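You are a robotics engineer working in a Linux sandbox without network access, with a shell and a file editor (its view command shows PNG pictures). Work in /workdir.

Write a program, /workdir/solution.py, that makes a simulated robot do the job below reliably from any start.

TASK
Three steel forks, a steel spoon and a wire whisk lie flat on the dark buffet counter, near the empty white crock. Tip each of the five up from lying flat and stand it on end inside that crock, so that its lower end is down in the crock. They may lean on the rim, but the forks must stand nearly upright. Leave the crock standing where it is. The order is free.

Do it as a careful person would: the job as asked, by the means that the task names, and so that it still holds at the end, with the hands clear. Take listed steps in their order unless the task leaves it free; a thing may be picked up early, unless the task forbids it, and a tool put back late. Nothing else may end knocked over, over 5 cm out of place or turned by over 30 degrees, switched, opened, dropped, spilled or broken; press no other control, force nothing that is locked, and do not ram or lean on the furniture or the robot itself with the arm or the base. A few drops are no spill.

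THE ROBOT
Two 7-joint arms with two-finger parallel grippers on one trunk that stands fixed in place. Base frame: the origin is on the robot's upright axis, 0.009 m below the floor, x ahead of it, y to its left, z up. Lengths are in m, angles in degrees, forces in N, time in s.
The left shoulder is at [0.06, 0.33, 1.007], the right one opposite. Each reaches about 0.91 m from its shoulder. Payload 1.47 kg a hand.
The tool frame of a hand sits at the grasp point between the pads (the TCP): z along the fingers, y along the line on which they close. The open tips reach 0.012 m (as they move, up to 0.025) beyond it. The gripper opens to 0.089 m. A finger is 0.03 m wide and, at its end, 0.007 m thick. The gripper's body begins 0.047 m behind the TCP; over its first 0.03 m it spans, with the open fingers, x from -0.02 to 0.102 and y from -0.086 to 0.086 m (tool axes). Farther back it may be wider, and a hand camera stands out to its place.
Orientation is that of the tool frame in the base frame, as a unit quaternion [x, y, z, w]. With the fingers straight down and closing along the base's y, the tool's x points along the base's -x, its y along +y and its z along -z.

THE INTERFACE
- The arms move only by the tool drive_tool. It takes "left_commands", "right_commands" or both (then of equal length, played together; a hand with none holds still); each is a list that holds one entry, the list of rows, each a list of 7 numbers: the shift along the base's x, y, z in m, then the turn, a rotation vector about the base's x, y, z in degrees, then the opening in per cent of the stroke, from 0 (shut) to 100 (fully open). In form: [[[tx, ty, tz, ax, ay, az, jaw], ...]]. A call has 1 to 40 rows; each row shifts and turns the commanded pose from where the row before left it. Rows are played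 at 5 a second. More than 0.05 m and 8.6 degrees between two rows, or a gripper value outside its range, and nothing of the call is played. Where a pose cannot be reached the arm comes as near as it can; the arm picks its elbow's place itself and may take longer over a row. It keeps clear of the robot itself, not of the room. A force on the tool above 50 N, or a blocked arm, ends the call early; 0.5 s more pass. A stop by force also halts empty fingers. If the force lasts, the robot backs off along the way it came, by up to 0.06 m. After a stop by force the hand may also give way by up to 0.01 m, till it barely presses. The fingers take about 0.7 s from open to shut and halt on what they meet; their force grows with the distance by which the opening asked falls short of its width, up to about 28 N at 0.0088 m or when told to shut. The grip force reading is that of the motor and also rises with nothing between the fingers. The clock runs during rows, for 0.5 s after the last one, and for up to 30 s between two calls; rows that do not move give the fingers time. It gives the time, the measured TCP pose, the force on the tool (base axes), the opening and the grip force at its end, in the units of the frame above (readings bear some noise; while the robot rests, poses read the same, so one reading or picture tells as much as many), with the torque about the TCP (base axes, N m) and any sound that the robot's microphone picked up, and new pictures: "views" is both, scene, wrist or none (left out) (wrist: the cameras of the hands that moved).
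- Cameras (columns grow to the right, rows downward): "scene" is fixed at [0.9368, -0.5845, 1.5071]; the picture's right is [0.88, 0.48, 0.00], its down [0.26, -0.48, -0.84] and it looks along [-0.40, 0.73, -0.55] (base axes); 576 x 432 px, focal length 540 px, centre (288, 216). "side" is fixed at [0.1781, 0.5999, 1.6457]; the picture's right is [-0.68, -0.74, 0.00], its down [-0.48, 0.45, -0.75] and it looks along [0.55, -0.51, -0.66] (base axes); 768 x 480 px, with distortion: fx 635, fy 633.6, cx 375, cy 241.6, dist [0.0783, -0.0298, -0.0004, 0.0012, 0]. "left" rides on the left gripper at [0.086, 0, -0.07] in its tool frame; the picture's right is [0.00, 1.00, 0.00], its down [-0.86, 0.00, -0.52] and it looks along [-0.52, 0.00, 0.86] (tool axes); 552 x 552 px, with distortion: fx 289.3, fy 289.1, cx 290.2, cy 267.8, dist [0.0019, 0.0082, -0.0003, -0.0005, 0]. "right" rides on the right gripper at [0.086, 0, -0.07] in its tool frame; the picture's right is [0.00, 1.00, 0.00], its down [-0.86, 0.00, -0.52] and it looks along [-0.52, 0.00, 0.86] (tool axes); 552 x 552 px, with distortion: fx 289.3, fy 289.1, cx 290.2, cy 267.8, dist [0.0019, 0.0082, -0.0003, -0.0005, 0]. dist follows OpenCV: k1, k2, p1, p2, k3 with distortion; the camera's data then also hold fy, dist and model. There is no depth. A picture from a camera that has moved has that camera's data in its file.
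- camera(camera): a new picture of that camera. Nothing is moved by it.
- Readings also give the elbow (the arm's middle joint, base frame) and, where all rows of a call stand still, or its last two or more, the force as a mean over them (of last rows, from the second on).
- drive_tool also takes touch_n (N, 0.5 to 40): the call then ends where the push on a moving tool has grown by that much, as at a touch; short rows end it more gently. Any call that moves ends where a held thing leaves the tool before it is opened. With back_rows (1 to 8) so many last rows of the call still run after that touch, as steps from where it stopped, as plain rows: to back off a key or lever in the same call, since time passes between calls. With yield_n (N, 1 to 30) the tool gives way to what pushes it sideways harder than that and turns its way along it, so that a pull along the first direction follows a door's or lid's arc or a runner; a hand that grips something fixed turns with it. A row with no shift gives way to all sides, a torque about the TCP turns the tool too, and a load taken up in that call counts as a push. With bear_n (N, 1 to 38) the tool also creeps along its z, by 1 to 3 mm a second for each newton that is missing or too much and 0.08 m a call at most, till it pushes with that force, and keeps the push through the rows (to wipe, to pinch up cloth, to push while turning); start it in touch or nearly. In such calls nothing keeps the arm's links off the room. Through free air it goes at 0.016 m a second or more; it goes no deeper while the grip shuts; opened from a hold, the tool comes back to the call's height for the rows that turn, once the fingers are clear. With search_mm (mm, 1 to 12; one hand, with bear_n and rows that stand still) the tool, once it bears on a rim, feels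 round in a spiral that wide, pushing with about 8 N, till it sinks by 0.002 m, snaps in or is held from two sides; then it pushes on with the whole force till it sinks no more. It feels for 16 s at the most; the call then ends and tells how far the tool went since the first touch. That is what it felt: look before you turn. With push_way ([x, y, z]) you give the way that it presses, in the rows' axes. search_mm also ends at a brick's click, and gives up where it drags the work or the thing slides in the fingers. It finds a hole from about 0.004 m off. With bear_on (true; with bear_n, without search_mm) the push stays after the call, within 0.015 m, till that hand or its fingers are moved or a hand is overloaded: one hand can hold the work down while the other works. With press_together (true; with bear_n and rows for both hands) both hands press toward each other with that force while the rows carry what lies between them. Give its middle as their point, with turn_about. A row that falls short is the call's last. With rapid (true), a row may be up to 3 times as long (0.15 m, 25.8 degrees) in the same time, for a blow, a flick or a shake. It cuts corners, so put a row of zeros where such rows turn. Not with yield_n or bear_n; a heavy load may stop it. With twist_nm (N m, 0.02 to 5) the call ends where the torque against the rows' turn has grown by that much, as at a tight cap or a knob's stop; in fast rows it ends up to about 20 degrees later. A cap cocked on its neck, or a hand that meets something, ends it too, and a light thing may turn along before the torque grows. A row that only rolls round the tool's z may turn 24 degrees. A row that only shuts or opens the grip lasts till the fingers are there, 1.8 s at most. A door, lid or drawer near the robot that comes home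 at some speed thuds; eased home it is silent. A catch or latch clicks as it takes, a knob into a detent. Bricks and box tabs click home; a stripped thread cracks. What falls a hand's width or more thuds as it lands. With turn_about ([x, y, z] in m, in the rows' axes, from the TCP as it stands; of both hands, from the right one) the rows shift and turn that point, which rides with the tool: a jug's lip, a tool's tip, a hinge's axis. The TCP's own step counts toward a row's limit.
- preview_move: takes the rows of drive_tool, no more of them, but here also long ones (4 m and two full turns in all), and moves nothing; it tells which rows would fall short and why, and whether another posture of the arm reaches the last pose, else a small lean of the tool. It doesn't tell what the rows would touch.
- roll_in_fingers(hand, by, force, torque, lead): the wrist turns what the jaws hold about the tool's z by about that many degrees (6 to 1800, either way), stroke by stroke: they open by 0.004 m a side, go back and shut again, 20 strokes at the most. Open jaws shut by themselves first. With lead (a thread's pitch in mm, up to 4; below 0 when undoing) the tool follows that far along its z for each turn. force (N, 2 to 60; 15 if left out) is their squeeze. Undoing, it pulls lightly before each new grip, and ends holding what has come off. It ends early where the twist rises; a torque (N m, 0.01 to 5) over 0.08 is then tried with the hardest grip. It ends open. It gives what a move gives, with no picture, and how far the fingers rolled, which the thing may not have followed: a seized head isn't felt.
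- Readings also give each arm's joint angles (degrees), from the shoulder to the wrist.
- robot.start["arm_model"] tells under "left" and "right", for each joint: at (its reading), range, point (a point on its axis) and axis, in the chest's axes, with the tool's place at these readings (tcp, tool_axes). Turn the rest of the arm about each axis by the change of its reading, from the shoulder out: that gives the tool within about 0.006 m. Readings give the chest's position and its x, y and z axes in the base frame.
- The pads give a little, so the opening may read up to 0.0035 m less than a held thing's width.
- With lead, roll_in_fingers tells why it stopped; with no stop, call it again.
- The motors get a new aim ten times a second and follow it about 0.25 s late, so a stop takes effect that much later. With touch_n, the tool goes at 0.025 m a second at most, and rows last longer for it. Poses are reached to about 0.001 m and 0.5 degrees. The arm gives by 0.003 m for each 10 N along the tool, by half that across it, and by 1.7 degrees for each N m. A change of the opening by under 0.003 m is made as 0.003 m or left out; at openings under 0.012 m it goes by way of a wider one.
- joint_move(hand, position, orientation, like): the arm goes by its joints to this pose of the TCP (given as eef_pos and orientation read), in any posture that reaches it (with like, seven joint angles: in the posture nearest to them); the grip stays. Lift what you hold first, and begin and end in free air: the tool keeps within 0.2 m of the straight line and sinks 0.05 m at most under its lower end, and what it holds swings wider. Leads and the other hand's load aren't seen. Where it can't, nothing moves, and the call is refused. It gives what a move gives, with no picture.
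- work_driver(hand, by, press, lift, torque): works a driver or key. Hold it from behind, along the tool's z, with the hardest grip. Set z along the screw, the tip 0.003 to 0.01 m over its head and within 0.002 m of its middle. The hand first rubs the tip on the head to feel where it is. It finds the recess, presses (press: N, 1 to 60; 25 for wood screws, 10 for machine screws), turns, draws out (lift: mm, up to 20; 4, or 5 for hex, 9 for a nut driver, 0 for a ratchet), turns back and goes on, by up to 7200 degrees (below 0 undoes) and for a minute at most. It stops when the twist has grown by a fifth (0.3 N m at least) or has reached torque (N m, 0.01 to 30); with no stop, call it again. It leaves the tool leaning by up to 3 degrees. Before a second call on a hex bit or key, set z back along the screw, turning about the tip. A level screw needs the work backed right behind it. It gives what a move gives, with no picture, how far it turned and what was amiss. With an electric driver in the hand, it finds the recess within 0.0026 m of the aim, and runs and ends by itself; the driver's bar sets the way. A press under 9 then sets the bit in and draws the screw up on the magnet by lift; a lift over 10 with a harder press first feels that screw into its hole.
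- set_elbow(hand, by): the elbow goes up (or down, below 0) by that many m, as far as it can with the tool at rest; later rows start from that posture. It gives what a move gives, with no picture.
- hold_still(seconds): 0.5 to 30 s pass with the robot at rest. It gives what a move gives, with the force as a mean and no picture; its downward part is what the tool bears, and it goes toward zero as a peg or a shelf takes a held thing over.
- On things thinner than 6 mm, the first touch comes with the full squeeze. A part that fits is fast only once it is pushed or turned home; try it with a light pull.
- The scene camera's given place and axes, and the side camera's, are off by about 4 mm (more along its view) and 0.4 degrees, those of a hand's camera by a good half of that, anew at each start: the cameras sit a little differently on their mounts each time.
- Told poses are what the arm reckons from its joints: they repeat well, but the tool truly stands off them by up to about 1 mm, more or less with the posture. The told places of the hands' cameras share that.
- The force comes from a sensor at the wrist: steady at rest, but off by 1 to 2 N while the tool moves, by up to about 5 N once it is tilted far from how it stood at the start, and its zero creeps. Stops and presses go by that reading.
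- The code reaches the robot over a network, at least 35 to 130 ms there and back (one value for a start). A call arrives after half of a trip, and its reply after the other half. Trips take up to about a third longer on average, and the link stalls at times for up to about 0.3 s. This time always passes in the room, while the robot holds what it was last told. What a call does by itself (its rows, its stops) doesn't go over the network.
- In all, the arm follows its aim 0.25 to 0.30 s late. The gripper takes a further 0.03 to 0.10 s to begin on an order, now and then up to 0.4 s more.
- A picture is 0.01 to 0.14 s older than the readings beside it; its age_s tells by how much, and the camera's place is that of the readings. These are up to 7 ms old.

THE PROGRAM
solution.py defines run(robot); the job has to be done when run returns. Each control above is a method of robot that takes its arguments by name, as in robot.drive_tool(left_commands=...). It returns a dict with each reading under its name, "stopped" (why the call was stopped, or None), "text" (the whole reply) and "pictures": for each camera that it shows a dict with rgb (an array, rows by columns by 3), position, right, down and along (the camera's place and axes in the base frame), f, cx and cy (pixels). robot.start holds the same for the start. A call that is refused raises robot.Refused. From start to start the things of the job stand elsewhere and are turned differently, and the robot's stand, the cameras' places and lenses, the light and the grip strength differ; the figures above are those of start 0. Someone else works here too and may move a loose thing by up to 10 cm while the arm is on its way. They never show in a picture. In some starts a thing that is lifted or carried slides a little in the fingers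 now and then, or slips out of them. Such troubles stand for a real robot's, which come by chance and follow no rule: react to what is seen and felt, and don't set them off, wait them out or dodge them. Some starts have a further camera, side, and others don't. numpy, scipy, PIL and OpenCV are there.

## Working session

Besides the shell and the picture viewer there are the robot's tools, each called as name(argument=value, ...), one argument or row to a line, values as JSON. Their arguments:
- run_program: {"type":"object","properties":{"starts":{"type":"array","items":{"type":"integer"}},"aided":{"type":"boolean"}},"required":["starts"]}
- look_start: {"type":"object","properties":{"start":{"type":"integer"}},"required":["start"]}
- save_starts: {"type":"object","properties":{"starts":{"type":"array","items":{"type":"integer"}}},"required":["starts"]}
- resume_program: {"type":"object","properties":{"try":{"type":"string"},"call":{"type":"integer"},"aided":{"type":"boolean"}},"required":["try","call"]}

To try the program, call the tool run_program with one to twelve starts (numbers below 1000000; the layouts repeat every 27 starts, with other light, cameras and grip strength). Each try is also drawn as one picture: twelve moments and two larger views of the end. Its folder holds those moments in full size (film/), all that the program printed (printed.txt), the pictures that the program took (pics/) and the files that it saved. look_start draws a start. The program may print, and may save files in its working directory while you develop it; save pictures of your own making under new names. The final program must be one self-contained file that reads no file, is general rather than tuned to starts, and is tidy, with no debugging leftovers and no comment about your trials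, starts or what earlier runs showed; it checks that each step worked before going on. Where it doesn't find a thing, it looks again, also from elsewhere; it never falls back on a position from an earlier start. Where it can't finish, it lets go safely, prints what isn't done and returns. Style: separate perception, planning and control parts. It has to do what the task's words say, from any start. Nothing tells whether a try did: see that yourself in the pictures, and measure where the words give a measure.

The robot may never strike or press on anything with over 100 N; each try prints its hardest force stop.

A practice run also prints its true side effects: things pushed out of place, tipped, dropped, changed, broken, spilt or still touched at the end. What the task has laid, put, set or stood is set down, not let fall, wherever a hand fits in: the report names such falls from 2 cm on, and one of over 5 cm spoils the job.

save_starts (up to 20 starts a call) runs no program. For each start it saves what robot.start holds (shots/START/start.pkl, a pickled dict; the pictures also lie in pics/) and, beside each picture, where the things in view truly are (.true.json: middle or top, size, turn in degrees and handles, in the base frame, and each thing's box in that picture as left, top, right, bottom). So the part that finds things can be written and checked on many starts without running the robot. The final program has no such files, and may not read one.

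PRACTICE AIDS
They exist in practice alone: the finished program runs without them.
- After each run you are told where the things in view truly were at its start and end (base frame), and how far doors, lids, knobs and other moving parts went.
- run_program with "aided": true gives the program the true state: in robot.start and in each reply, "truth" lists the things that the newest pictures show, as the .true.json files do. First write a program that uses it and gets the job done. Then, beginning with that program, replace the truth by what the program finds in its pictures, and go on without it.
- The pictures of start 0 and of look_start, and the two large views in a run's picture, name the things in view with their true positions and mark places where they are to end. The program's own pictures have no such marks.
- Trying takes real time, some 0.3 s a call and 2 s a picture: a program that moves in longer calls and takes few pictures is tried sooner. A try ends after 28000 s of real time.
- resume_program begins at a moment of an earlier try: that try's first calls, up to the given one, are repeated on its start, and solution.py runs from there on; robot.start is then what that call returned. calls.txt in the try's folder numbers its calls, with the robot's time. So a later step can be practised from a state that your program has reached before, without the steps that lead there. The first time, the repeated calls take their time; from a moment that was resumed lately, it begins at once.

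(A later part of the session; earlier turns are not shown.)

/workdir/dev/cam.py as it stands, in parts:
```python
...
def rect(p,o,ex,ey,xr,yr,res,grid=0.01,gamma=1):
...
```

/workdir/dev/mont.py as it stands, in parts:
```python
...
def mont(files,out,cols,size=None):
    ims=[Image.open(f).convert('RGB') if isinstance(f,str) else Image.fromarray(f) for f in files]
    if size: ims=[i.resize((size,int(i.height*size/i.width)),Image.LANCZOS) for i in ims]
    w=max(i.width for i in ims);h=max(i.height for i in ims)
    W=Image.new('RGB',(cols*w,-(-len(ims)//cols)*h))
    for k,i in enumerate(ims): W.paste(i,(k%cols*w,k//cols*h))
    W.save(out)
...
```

```bash
cd /workdir && ls && ls src dev runs && cat src/a_head.py src/b_see.py
```

```text
dev
pics
runs
shots
solution.py
src
start0
dev:
cam.py
e1.py
e2.py
e3.py
e4.py
e5.py
e6.py
ev1.py
kin.py
lib0.py
m.png
mont.py
p.sh
sh.py
summ.py

runs:
003_start0
004_start9
005_start11
006_start11
007_start9
008_start19
009_start19
010_start54
010_start55
010_start56
010_start58
010_start59
010_start62
010_start67
010_start68
010_start71
010_start72
010_start77
010_start79

src:
a_head.py
b_see.py
"""Stands three forks, a spoon and a whisk on end in the cutlery crock.

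One arm finds the things with its hand camera, takes each by the end nearest to it, tips it up
just over the counter and lowers it into the crock until it feels the bottom. The spoon and the
whisk lean on the far rim. The forks go in last, with their feet close to the near wall, which
keeps them nearly upright. Lengths are in m and angles in degrees, joint angles in radians.
"""
import itertools
from dataclasses import dataclass, replace

import cv2
import numpy as np
from scipy import ndimage
from scipy.spatial.transform import Rotation as Rot

# ======================================================================================
# Geometry and the shapes of the things
# ======================================================================================

UP = np.array([0.0, 0.0, 1.0])
CROCK_RADIUS, CROCK_BORE, CROCK_HEIGHT, CROCK_FLOOR = 0.0535, 0.049, 0.135, 0.006


def unit(v):
    return v / np.linalg.norm(v, axis=-1, keepdims=True)


def level(heading):
    """The level unit vector(s) of that heading."""
    a = np.radians(heading)
    return np.stack([np.cos(a), np.sin(a), np.zeros_like(a)], -1)


def heading_of(v):
    return np.degrees(np.arctan2(v[..., 1], v[..., 0]))


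def wrap(angle):
    return (angle + 180) % 360 - 180


def spin(axis, angle):
    return Rot.from_rotvec(np.multiply.outer(angle, axis), degrees=True).as_matrix()


def tool_turn(heading, tilt, roll=0.0):
    """Tool axes with the fingers tilted up from straight down; at roll 0 the camera is on top."""
    return spin(UP, heading) @ spin([0, 1, 0], -tilt) @ np.diag([1.0, -1, -1]) @ spin(UP, roll)


@dataclass
class Pose:
    place: np.ndarray
    turn: np.ndarray

    def __call__(self, points):
        return np.asarray(points) @ self.turn.T + self.place

    def __matmul__(self, other):
        return Pose(self(other.place), self.turn @ other.turn)

    def inverse(self):
        return Pose(-self.place @ self.turn, self.turn.T)

    def moved(self, shift):
        return Pose(self.place + shift, self.turn)

    def twist_to(self, other):
        return Rot.from_matrix(other.turn @ self.turn.T).as_rotvec(degrees=True)


# ======================================================================================
# Perception
# ======================================================================================

class View:
    """One picture with its camera. Steel and white glaze are bright in its darkest colour."""

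    def __init__(self, picture, tool=None, opening=None):
        self.origin = np.array(picture["position"], float)
        self.axes = np.array([picture[k] for k in ("right", "down", "along")], float)
        self.focal = np.array([picture["f"], picture.get("fy", picture["f"])])
        self.centre = np.array([picture["cx"], picture["cy"]]) - 0.5
        self.dist = picture.get("dist", np.zeros(5))
        rgb = picture["rgb"].astype(np.float32)
        darkest = rgb.min(2)
        white = rgb[darkest >= np.percentile(darkest, 95)].mean(0)
        self.shine = (rgb / white).min(2)
        self.clear = np.ones(darkest.shape, np.uint8)
        if tool is not None:
            self.hide_gripper(tool, opening)
        self.blurred = {}

    def project(self, points):
        local = (points - self.origin) @ self.axes.T
        x, y = np.clip(np.moveaxis(local[..., :2] / np.maximum(local[..., 2:], 1e-4), -1, 0), -1.3, 1.3)
        k1, k2, p1, p2, k3 = self.dist
        r = x * x + y * y
        gain = 1 + r * (k1 + r * (k2 + r * k3))
        bent = [x * gain + 2 * p1 * x * y + p2 * (r + 2 * x * x),
                y * gain + 2 * p2 * x * y + p1 * (r + 2 * y * y)]
        return np.stack(bent, -1) * self.focal + self.centre

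    def hide(self, points):
        """Leaves the outline round these points out of all later readings."""
        cv2.fillConvexPoly(self.clear, cv2.convexHull(self.project(points).round().astype(np.int32)), 0)
        self.blurred = {}

    def hide_gripper(self, tool, opening):
        pad = opening / 2 - 0.003
        tip = 0.029 - 1.6 * opening ** 2
        finger = [(pad, tip), (pad + 0.013, tip), (pad + 0.02, tip - 0.02), (pad + 0.02, -0.03), (pad, -0.03)]
        knuckle = [(pad, tip - 0.04), (pad + 0.025, tip - 0.04), (0.068 + pad / 2, -0.052), (pad, -0.06)]
        for side, part in itertools.product((-1, 1), (finger, knuckle)):
            self.hide(tool([(x, side * y, z) for x in (-0.019, 0.019) for y, z in part]))
        self.clear[int(self.project(tool([0.022, 0, -0.034]))[1]):] = 0

    def read(self, image, pixels):
        """The image's values at these pixels; NaN outside it."""
        flat = pixels.reshape(-1, 2)
        grid = np.pad(flat, ((0, -len(flat) % 1024), (0, 0))).astype(np.float32).reshape(-1, 1024, 2)
        values = cv2.remap(image, grid, None, cv2.INTER_LINEAR, borderValue=np.nan)
        return values.ravel()[:len(flat)].reshape(pixels.shape[:-1])

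    def brightness(self, points, blur=0.7):
        """The shine at these places in the room; NaN where they are not seen."""
        if blur not in self.blurred:
            self.blurred[blur] = np.where(self.clear, cv2.GaussianBlur(self.shine, (0, 0), blur), np.nan)
        return self.read(self.blurred[blur], self.project(points))


def climb(score, guess, spread, rounds=10, count=160):
    """Cross-entropy search for the parameters of highest score; gives them and their score."""
    random = np.random.default_rng(0)
    best = mean = np.array(guess, float)
    cover = np.diag(np.square(spread))
    for _ in range(rounds):
        trials = np.vstack([best, random.multivariate_normal(mean, cover, count)])
        scores = score(trials)
        elite = trials[np.argsort(-scores)[:count // 8]]
        best, mean, cover = elite[0], elite.mean(0), 0.25 * cover + 0.75 * np.cov(elite.T)
    return best, scores.max()


def crock_contrast(view, bases, gap, count):
    """For each place of the crock's base: how well its white outline shows in the view."""
    away = heading_of(bases - view.origin)[:, None]
    spread = np.linalg.norm((bases - view.origin)[:, :2], axis=1)[:, None]
    flank = 90 + np.degrees(np.arcsin(np.minimum(1, CROCK_RADIUS / spread)))
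    share = np.concatenate([np.linspace(-1, 1, 2 * count), np.ones(count), -np.ones(count)])
    height = np.concatenate([np.ones(2 * count), np.tile(np.linspace(0.2, 0.9, count), 2)])
    outward = level(away + flank * share)
    points = bases[:, None] + CROCK_RADIUS * outward + CROCK_HEIGHT * height[:, None] * UP
    rim = slice(0, 2 * count)
    outward[:, rim] = unit(np.cross(points[:, rim] - view.origin, np.cross(UP, outward[:, rim])))
    step = view.brightness(points - gap * outward) - view.brightness(points + gap * outward)
    return np.nan_to_num(np.tanh(step / 0.4)).mean(1)


def find_crock(views):
    """Searches the space before the robot; gives the middle of the crock's base, or None."""
    bases = np.mgrid[0.4:1.1:0.01, -0.9:0.9:0.01, 0.76:0.95:0.015].reshape(3, -1).T
    ring = np.vstack([0.03 * level(np.arange(0, 360, 60)) + z * UP for z in (0.03, 0.07, 0.11)])
    bases = bases[sum(v.brightness(bases + 0.07 * UP, 2.0) > 0.4 for v in views) >= 2]
    if not len(bases):
        return None

    def shown(bases, gap):
        return np.array([crock_contrast(v, bases, gap, 5) * (v.brightness(bases[:, None] + ring) > 0.35).mean(1)
                         for v in views])

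    guess = bases[np.argmax(shown(bases, 0.012).sum(0))]
    base, _ = climb(lambda b: shown(b, 0.008).sum(0), guess, [0.008] * 3)
    return base if np.sort(shown(base[None], 0.012)[:, 0])[-2] > 0.3 else None


def fit_crock(views, base, reach=0.01, rise=1e-6):
    """Refines the crock's place within about that reach and rise; gives it and how well it shows."""
    for gap, spread in ((max(reach / 3, 0.005), [reach, reach, rise]), (0.0015, [0.003, 0.003, rise / 2])):
        base, score = climb(lambda b: sum(crock_contrast(v, b, gap, 15) for v in views), base, spread)
    return base, score / len(views)
```

```bash
cd /workdir && cat dev/kin.py dev/lib0.py dev/e6.py dev/cam.py dev/mont.py dev/ev1.py
```

```text
import numpy as np
from scipy.spatial.transform import Rotation as Rot
class Kinematics:
    """Forward and inverse kinematics of one arm, for many postures at once (radians)."""

    def __init__(self, start, side):
        model = start["arm_model"][side]
        chest, axes = np.array(start["chest position"]), np.array(start["chest axes"])
        self.at = np.radians(model["at"])
        self.low, self.high = np.radians(model["range"]).T
        self.points = chest + np.array(model["point"]) @ axes
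        self.axes = np.array(model["axis"]) @ axes
        self.axes /= np.linalg.norm(self.axes, axis=1, keepdims=True)
        self.tcp = chest + np.array(model["tcp"]) @ axes
        self.tool = Rot.from_matrix((np.array(model["tool_axes"]) @ axes).T).as_matrix()
        self.shoulder = self.points[0]
        self.cross = np.array([np.cross(np.eye(3), a) for a in self.axes])

    def forward(self, q):
        """TCP places, tool axes, joint places and joint axes for the postures q (n x 7)."""
        turn, shift = np.tile(np.eye(3), (len(q), 1, 1)), np.zeros((len(q), 3))
        points, axes = [], []
        for point, axis, k, angle in zip(self.points, self.axes, self.cross, (q - self.at).T):
            points.append(turn @ point + shift)
            axes.append(turn @ axis)
            angle = angle[:, None, None]
            turn = turn @ (np.eye(3) + np.sin(angle) * k + (1 - np.cos(angle)) * (k @ k))
            shift = points[-1] - turn @ point
        return turn @ self.tcp + shift, turn @ self.tool, np.stack(points, 1), np.stack(axes, 1)

    def descend(self, q, place, turn, steps, relax=0.0):
        """Damped least squares toward a pose; relax draws the elbow up meanwhile."""
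        for step in range(steps + 1):
            tcp, tool, points, axes = self.forward(q)
            twist = Rot.from_matrix(turn @ tool.transpose(0, 2, 1)).as_rotvec()
            error = np.hstack([place - tcp, 0.25 * twist])
            if step == steps:
                return q, np.linalg.norm(error, axis=1)
            jac = np.concatenate([np.cross(axes, tcp[:, None] - points), 0.25 * axes], 2)
            wish = -relax * (step < steps - 6) * self.strain_slope(q)
            rest = error - np.einsum("nji,nj->ni", jac, wish)
            normal = jac.transpose(0, 2, 1) @ jac + 2e-4 * np.eye(6)
            change = wish + (jac @ np.linalg.solve(normal, rest[..., None]))[..., 0]
            change /= np.maximum(1, np.abs(change).max(1, keepdims=True) / 0.4)
            q = np.clip(q + change, self.low + 0.03, self.high - 0.03)

    EASE = np.array([0.0, 0.0, 0.6, 0.0, 0.25, 0.0, 0.0])

    def overshoot(self, q):
        return q - np.clip(q, self.low + 0.5, self.high - 0.5)

    def strain(self, q):
        return (self.EASE * q**2 + 4 * self.overshoot(q)**2).sum(-1)

    def strain_slope(self, q):
        return self.EASE * q + 4 * self.overshoot(q)

    def postures(self, place, turn):
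        """Postures that reach the pose, the easiest first."""
        d = place - self.shoulder
        heading = np.arctan2(d[1], d[0]) * np.sign(self.axes[0][2])
        seeds = np.array([[heading, 0.3, 0, 1.8, q5, 0.5, q7] for q5 in (-1, 0, 1) for q7 in (-2.2, 0, 2.2)])
        q, error = self.descend(seeds, place, turn, 40, 0.3)
        q = q[error < 5e-4]
        return q[np.argsort(self.strain(q))]
import numpy as np, pickle, time
from scipy.spatial.transform import Rotation as Rot
def tool_R(az, tilt, roll):
    """az: heading of fingers; tilt from straight down; roll 0 = camera on upper/outer side"""
    base = np.array([[1,0,0],[0,-1,0],[0,0,-1.]])
    return (Rot.from_euler('z',az,degrees=True)*Rot.from_euler('y',-tilt,degrees=True)).as_matrix()@base@Rot.from_euler('z',roll,degrees=True).as_matrix()
class Arm:
    def __init__(s, robot, side):
        s.r=robot; s.side=side; s.last=robot.start; s.sync(); s.jaw=min(100,s.last[side+'_grip_width']/0.0887*100)
        if s.last[side+'_finger_force']>8: s.jaw=0
    def sync(s):
        s.p=np.array(s.last[s.side+'_eef_pos']); s.R=Rot.from_quat(s.last[s.side+'_orientation']).as_matrix()
    def rows(s, poses, step=0.04, ang=8, jaw=None):
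        rows=[]; p,R=s.p,s.R
        for q,Q in poses:
            q=np.array(q,float); rv=Rot.from_matrix(Q@R.T).as_rotvec(degrees=True)
            n=max(1,int(np.ceil(max(np.linalg.norm(q-p)/step,np.linalg.norm(rv)/ang))))
            rows+= [[*map(float,(q-p)/n),*map(float,rv/n),float(s.jaw if jaw is None else jaw)]]*n
            p,R=q,Q
        return rows
    def go(s, poses, step=0.04, ang=8, jaw=None, tag='', **kw):
        if jaw is not None: s.jaw=jaw
        rows=s.rows(poses,step,ang)
        for i in range(0,len(rows),40):
            s.last=s.r.drive_tool(**{s.side+'_commands':[rows[i:i+40]]},**kw)
            if s.last['stopped']: break
        s.sync()
        q,Q=poses[-1]
        s.say(tag,'err',np.round(s.p-q,4),round(np.degrees(Rot.from_matrix(Q@s.R.T).magnitude()),1))
        if not s.last['stopped'] and np.linalg.norm(s.p-q)>0.03: raise RuntimeError('short')
        return s.last
    def grip(s,jaw,n=2):
        s.jaw=jaw
        s.last=s.r.drive_tool(**{s.side+'_commands':[[[0,0,0,0,0,0,jaw]]*n]}); s.say('grip')
    def say(s,*a):
        l=s.last;k=s.side
        print(*a,'t',l['time'],l[k+'_eef_pos'],'F',l[k+'_force'],'M',l[k+'_moment'],'w',l[k+'_grip_width'],l[k+'_finger_force'],'q',l[k+'_joint angles'],l['stopped'])
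LOG={}
def snap(robot,cam,name):
    r=robot.camera(camera=cam); LOG[name]=r
    pickle.dump(LOG,open('log.pkl','wb'))
    return r
def truth(r):
    return [t for t in r.get('truth',[]) if t['name'] in('fork','spoon','whisk','cutlery crock')]
def unit(v): v=np.array(v,float); return v/np.linalg.norm(v)
def hd(a): return np.array([np.cos(np.radians(a)),np.sin(np.radians(a)),0])
UP=np.array([0,0,1.])
def show(r,tag=''):
    print('  T',tag,'; '.join(f"{t['name'][:2]} {t['centre']} y{t['yaw']} t{t['tilt']} {t['foot_top_z']} {t.get('handles','')}" for t in truth(r) if t['tilt']>2 or t['foot_top_z'][0]>0.87))
def jm(A,p,R):
    if not hasattr(A,'k'): A.k=Kinematics(A.r.start,A.side)
    q=A.k.postures(np.array(p,float),R); q=q[np.argmin(A.k.strain(q)+0.3*((q-np.radians(A.last[A.side+'_joint angles']))**2).sum(1))]
    A.last=A.r.joint_move(hand=A.side,position=list(map(float,p)),orientation=list(map(float,Rot.from_matrix(R).as_quat())),like=list(map(float,np.degrees(q)))); A.sync(); A.say('jm',np.round(np.degrees(q)))
def run(robot):
    T=truth(robot.start); A={s:Arm(robot,s) for s in('left','right')}
    crock=[t for t in T if t['name']=='cutlery crock'][0]; z0=crock['foot_top_z'][0]; C=np.array([*crock['centre'][:2],z0])
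    LOG['start']=robot.start
    def look(H,name):
        r=robot.drive_tool(**{H.side+'_commands':[[[0,0,0,0,0,0,H.jaw]]]},views='wrist'); r['side']=H.side; LOG[name]=r; H.last=r; return r
    for s,y in(('left',0.3),('right',-0.3)):
        try: jm(A[s],(0.45,y,1.27),tool_R(-y*40,45,0)); look(A[s],'high_'+s)
        except robot.Refused as e: print('REFUSED',s,e)
    H=A['left' if C[1]>0 else 'right']; az=np.degrees(np.arctan2(C[1],C[0]))
    for i,(v,tilt) in enumerate(((0.2,35),(0,48),(-0.18,35))):
        try: jm(H,C-hd(az)*0.27+hd(az+90)*v+UP*0.22,tool_R(az-10,tilt,0)); look(H,f'sv{i}')
        except (robot.Refused,IndexError) as e: print('REFUSED sv',i,e)
    things=sorted([t for t in T if t is not crock],key=lambda t:np.dot(t['centre'],hd(az+90)))
    for k,f in enumerate(things):
        c=np.array([*f['centre'][:2],z0]); yaw=f['yaw']
        if np.dot(hd(yaw),c-H.k.shoulder)<0: yaw=(yaw+360)%360-180
        a=hd(yaw); hl=f['size'][0]/2
        try:
            if f['name']=='whisk':
                H.jaw=100
                jm(H,c-a*0.11+UP*0.12,tool_R(yaw,30,0)); H.grip(100); look(H,f'whigh')
                jm(H,c-a*0.02+UP*0.075,tool_R(yaw,15,0)); H.grip(70); look(H,f'wlow')
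            else:
                R=tool_R(yaw,45,0); tcp=c-a*(hl-0.018)-R@np.array([-0.015,0,0.024])
                jm(H,tcp+UP*0.09,R); H.go([(tcp+UP*0.025,R)],jaw=45); look(H,f'low{k}')
        except (robot.Refused,IndexError,RuntimeError) as e: print('REFUSED',f['name'],e)
    pickle.dump(LOG,open('log.pkl','wb'))
    print('\n'*3000)
import numpy as np, cv2, pickle
from scipy.spatial.transform import Rotation as Rot
def proj(p,X):
    X=np.asarray(X,float)-p['position']
    z=X@p['along']; x=X@p['right']/z; y=X@p['down']/z
    if 'dist' in p:
        k1,k2,p1,p2,k3=p['dist']; r=x*x+y*y; g=1+r*(k1+r*(k2+r*k3))
        x,y=x*g+2*p1*x*y+p2*(r+2*x*x), y*g+p1*(r+2*y*y)+2*p2*x*y
    return np.stack([p['f']*x+p['cx'],p.get('fy',p['f'])*y+p['cy']],-1)
def rect(p,o,ex,ey,xr,yr,res,grid=0.01,gamma=1):
    xs=np.arange(xr[0],xr[1],res); ys=np.arange(yr[1],yr[0],-res)
    X=np.array(o)+xs[None,:,None]*np.array(ex)+ys[:,None,None]*np.array(ey)
    uv=proj(p,X).astype(np.float32)-0.5
    im=cv2.remap(p['rgb'],uv[...,0],uv[...,1],cv2.INTER_CUBIC)
    im=((im/255.)**gamma*255).astype(np.uint8)
    if grid:
        o=im.copy()
        for k in range(int(np.ceil(xr[0]/grid)),int(xr[1]/grid)+1):
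            c=int(round((k*grid-xr[0])/res)); cv2.line(o,(c,0),(c,len(ys)),(255,0,0) if k==0 else (0,255,255) if k%5==0 else (0,200,0),1)
        for k in range(int(np.ceil(yr[0]/grid)),int(yr[1]/grid)+1):
            c=int(round((yr[1]-k*grid)/res)); cv2.line(o,(0,c),(len(xs),c),(255,0,0) if k==0 else (0,255,255) if k%5==0 else (0,200,0),1)
        im=cv2.addWeighted(im,0.6,o,0.4,0)
    return im
def tool(r,side): return np.array(r[side+'_eef_pos']),Rot.from_quat(r[side+'_orientation']).as_matrix()
import sys
from PIL import Image
def mont(files,out,cols,size=None):
    ims=[Image.open(f).convert('RGB') if isinstance(f,str) else Image.fromarray(f) for f in files]
    if size: ims=[i.resize((size,int(i.height*size/i.width)),Image.LANCZOS) for i in ims]
    w=max(i.width for i in ims);h=max(i.height for i in ims)
    W=Image.new('RGB',(cols*w,-(-len(ims)//cols)*h))
    for k,i in enumerate(ims): W.paste(i,(k%cols*w,k//cols*h))
    W.save(out)
if __name__=='__main__': mont(sys.argv[2:],'/workdir/dev/m.png',int(sys.argv[1]))
import pickle,json,glob,time,sys
exec(open('src/a_head.py').read()+open('src/b_see.py').read())
def views_of(d,names):
    V=[]
    for n in names:
        if n in('left','right'): V.append(View(d['pictures'][n],Pose(np.array(d[n+'_eef_pos']),Rot.from_quat(d[n+'_orientation']).as_matrix()),d[n+'_grip_width']))
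        else: V.append(View(d['pictures'][n]))
    return V
for s in range(40):
    d=pickle.load(open(f'shots/{s}/start.pkl','rb'))
    T=[t for f in glob.glob(f'shots/{s}/pics/*.true.json') for t in json.load(open(f))['things'] if t['name']=='cutlery crock'][0]
    c=np.array([*T['centre'][:2],T['foot_top_z'][0]])
    o=f'{s} '
    for names in (['scene','left','right'],['scene','left','right','side']):
        V=views_of(d,names); t=time.time(); b=find_crock(V)
        o+=f"{None if b is None else np.round((b-c)*1000).astype(int)} "
    print(o,[round(float(crock_contrast(v,c[None],0.012,5)[0]),2) for v in V],round(time.time()-t,1))
```

```bash
cd /workdir && cat > dev/v1.py <<'E'
import pickle,sys,numpy as np
sys.path.insert(0,'dev'); from mont import mont
s=sys.argv[1]
L=pickle.load(open(f'runs/010_start{s}/log.pkl','rb'))
print(list(L))
mont([r['pictures'][r['side']]['rgb'] for k,r in L.items() if k!='start'],'dev/m.png',4,460)
print(L['sv1']['truth'])
E
python3 dev/v1.py 56
```

```text
['start', 'high_left', 'high_right', 'sv0', 'sv1', 'sv2', 'low0', 'low1', 'low2', 'low3', 'whigh', 'wlow']
[{'name': 'fork', 'centre': [0.636, 0.09, 0.862], 'size': [0.17, 0.023, 0.013], 'yaw': -3.0, 'tilt': 0, 'foot_top_z': [0.855, 0.869]}, {'name': 'fork', 'centre': [0.64, 0.16, 0.862], 'size': [0.17, 0.023, 0.013], 'yaw': -3.0, 'tilt': 0, 'foot_top_z': [0.855, 0.869]}, {'name': 'fork', 'centre': [0.658, 0.259, 0.862], 'size': [0.17, 0.023, 0.013], 'yaw': -133.0, 'tilt': 0, 'foot_top_z': [0.855, 0.869]}, {'name': 'spoon', 'centre': [0.706, -0.003, 0.862], 'size': [0.165, 0.036, 0.014], 'yaw': 5.0, 'tilt': 0, 'foot_top_z': [0.855, 0.869]}, {'name': 'cutlery crock', 'centre': [0.82, 0.15, 0.923], 'size': [0.112, 0.107, 0.135], 'yaw': -3.0, 'tilt': 0, 'foot_top_z': [0.855, 0.991]},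 {'name': 'whisk', 'centre': [0.712, 0.406, 0.882], 'size': [0.289, 0.056, 0.053], 'yaw': -17.0, 'tilt': 0, 'foot_top_z': [0.855, 0.909], 'handles': [[0.635, 0.428, 0.87]]}, {'name': 'bread loaf', 'centre': [0.679, -0.205, 0.919], 'size': [0.165, 0.089, 0.072], 'yaw': -90.0, 'tilt': 0, 'foot_top_z': [0.883, 0.955]}, {'name': 'serving tongs', 'centre': [0.575, -0.281, 0.898], 'size': [0.236, 0.041, 0.03], 'yaw': -89.0, 'tilt': 0, 'foot_top_z': [0.883, 0.913], 'handles': [[0.562, -0.254, 0.898]]}, {'name': 'granola dispenser knob', 'centre': [0.962, 0.112, 1.055], 'handles': [[0.954, 0.112, 1.055]], 'moves': 'turns', 'axis': [1.0, -0.06, 0.0], 'pivot': [1.028, 0.108, 1.055], 'now': -0.0, 'shut_open': [0.0, 360.0]}, {'name': 'cereal-side toaster cancel button', 'centre': [0.806, -0.18, 0.893], 'handles': [[0.805, -0.18, 0.893]], 'moves': 'slides', 'axis': [1.0, -0.06, 0.0], 'now': -0.0, 'shut_open': [0.0, 0.002]}, {'name': 'bread loaf', 'centre': [0.669, -0.38, 0.919], 'size': [0.165, 0.089, 0.072], 'yaw': -90.0, 'tilt': 0, 'foot_top_z': [0.883, 0.955]}, {'name': 'bread board', 'centre': [0.624, -0.29, 0.869], 'size': [0.36, 0.22, 0.028], 'yaw': -89.0, 'tilt': 0, 'foot_top_z': [0.855, 0.883]}, {'name': 'cereal cabinet drawer', 'centre': [0.797, 0.179, 0.715], 'handles': [[0.575, 0.192, 0.74]], 'moves': 'slides', 'axis': [-1.0, 0.06, 0.0], 'now': 0.0, 'shut_open': [0.0, 0.4]}]
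```

View /workdir/dev/m.png

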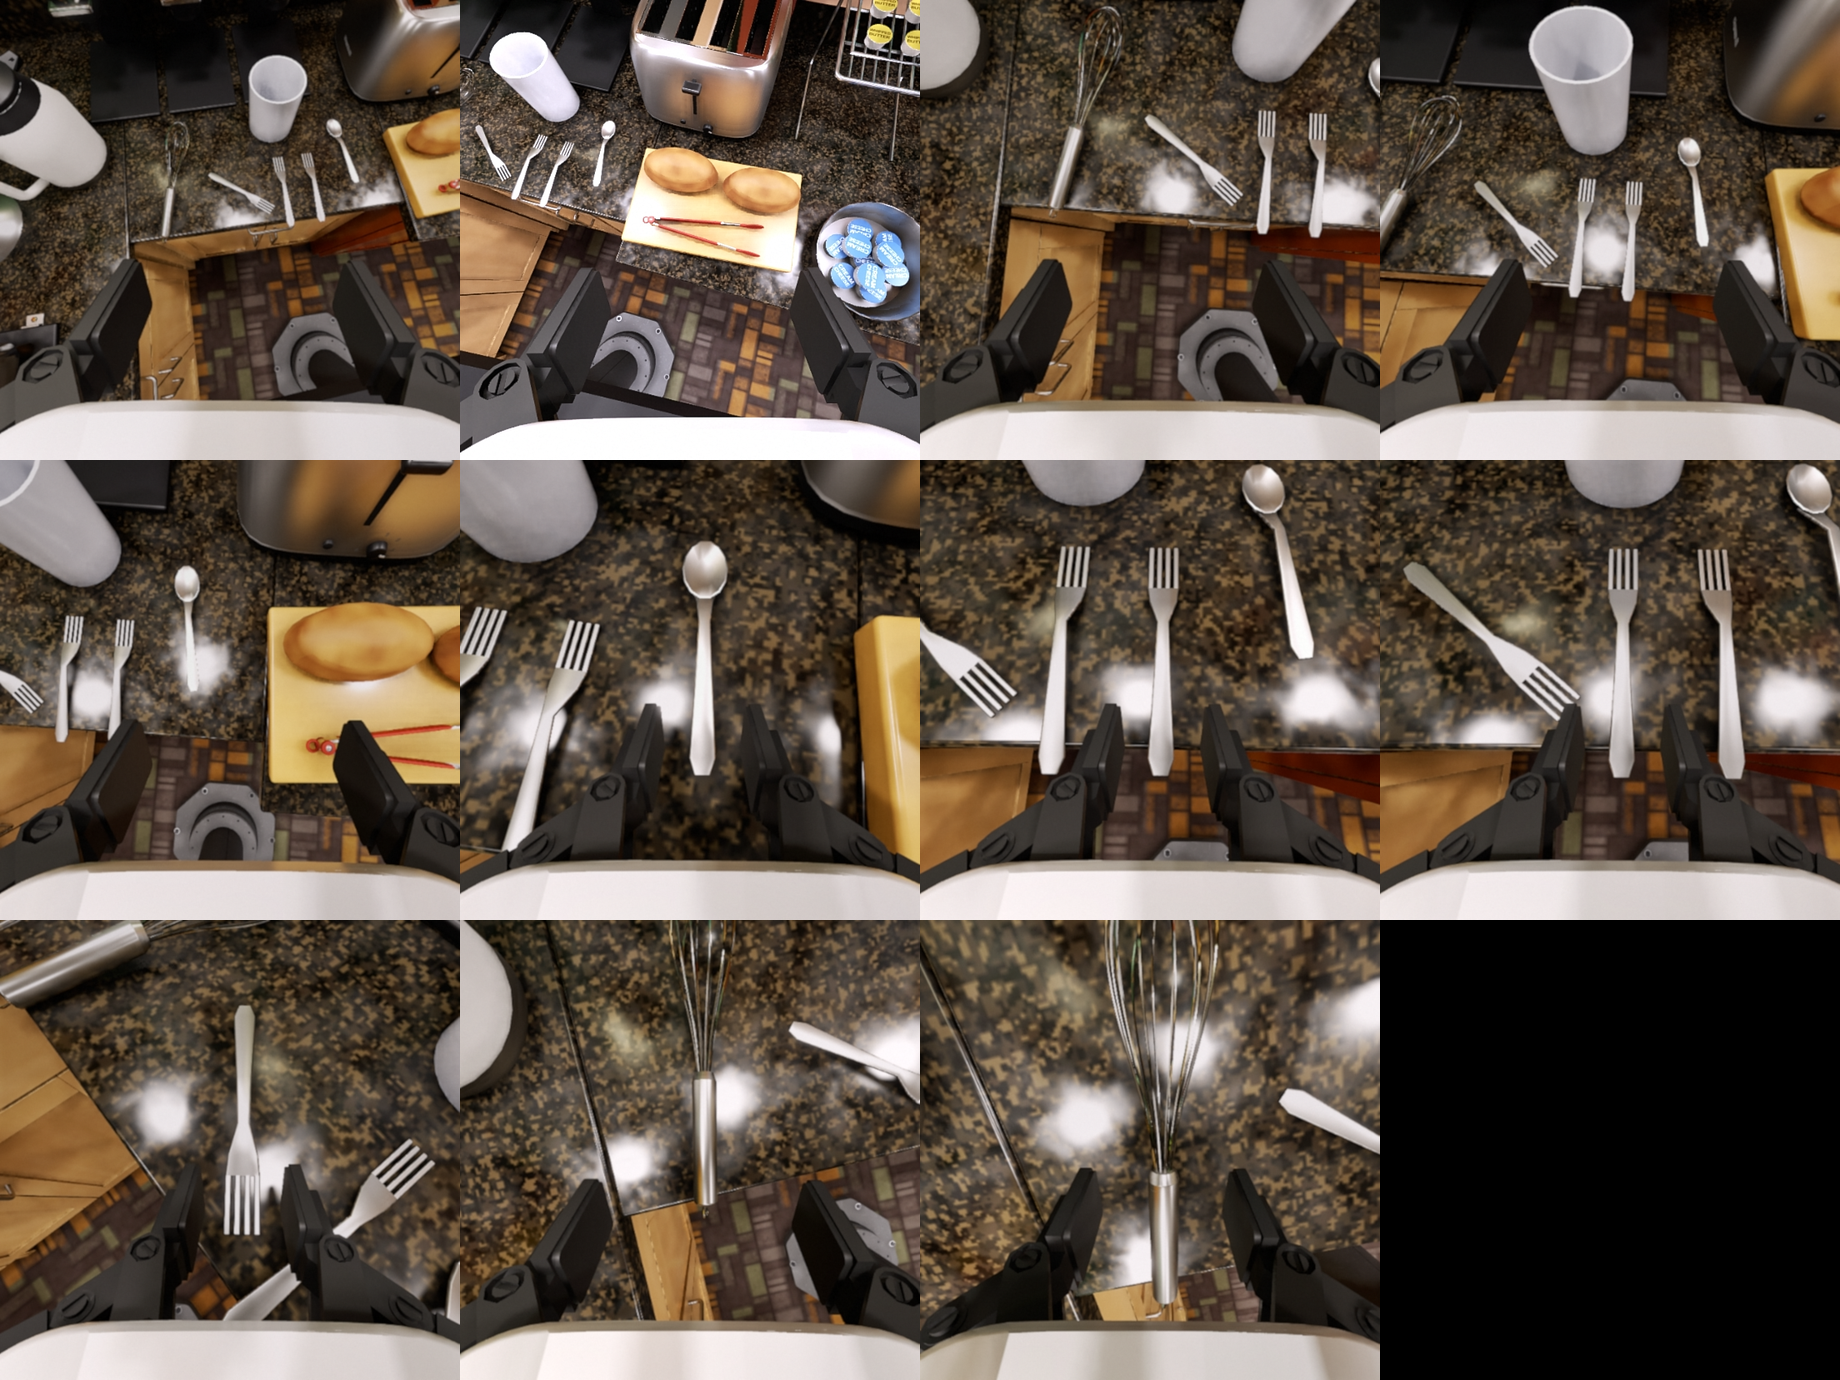

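```bash
cd /workdir && cat > dev/v2.py <<'E'
import pickle,sys,numpy as np,glob
sys.path.insert(0,'dev'); from mont import mont; from cam import *
ims=[]
for f in sorted(glob.glob('runs/010_*/log.pkl')):
    L=pickle.load(open(f,'rb'))
    for k in('sv0','sv1','whigh'):
        if k not in L: ims.append(np.zeros((10,10,3),np.uint8)); continue
        r=L[k]; w=[t for t in r['truth'] if t['name']=='whisk']
        if not w: ims.append(np.zeros((10,10,3),np.uint8)); continue
        w=w[0]; h=np.array(w['handles'][0]); a=np.radians(w['yaw']); ex=np.array([np.cos(a),np.sin(a),0.07]); ey=np.array([-np.sin(a),np.cos(a),0])
        ims.append(rect(r['pictures'][r['side']],h,ex,ey,(-0.09,0.24),(-0.04,0.04),0.0006,grid=0))
mont(ims,'dev/m.png',3)
E
python3 dev/v2.py
```

```text
(no output)
```

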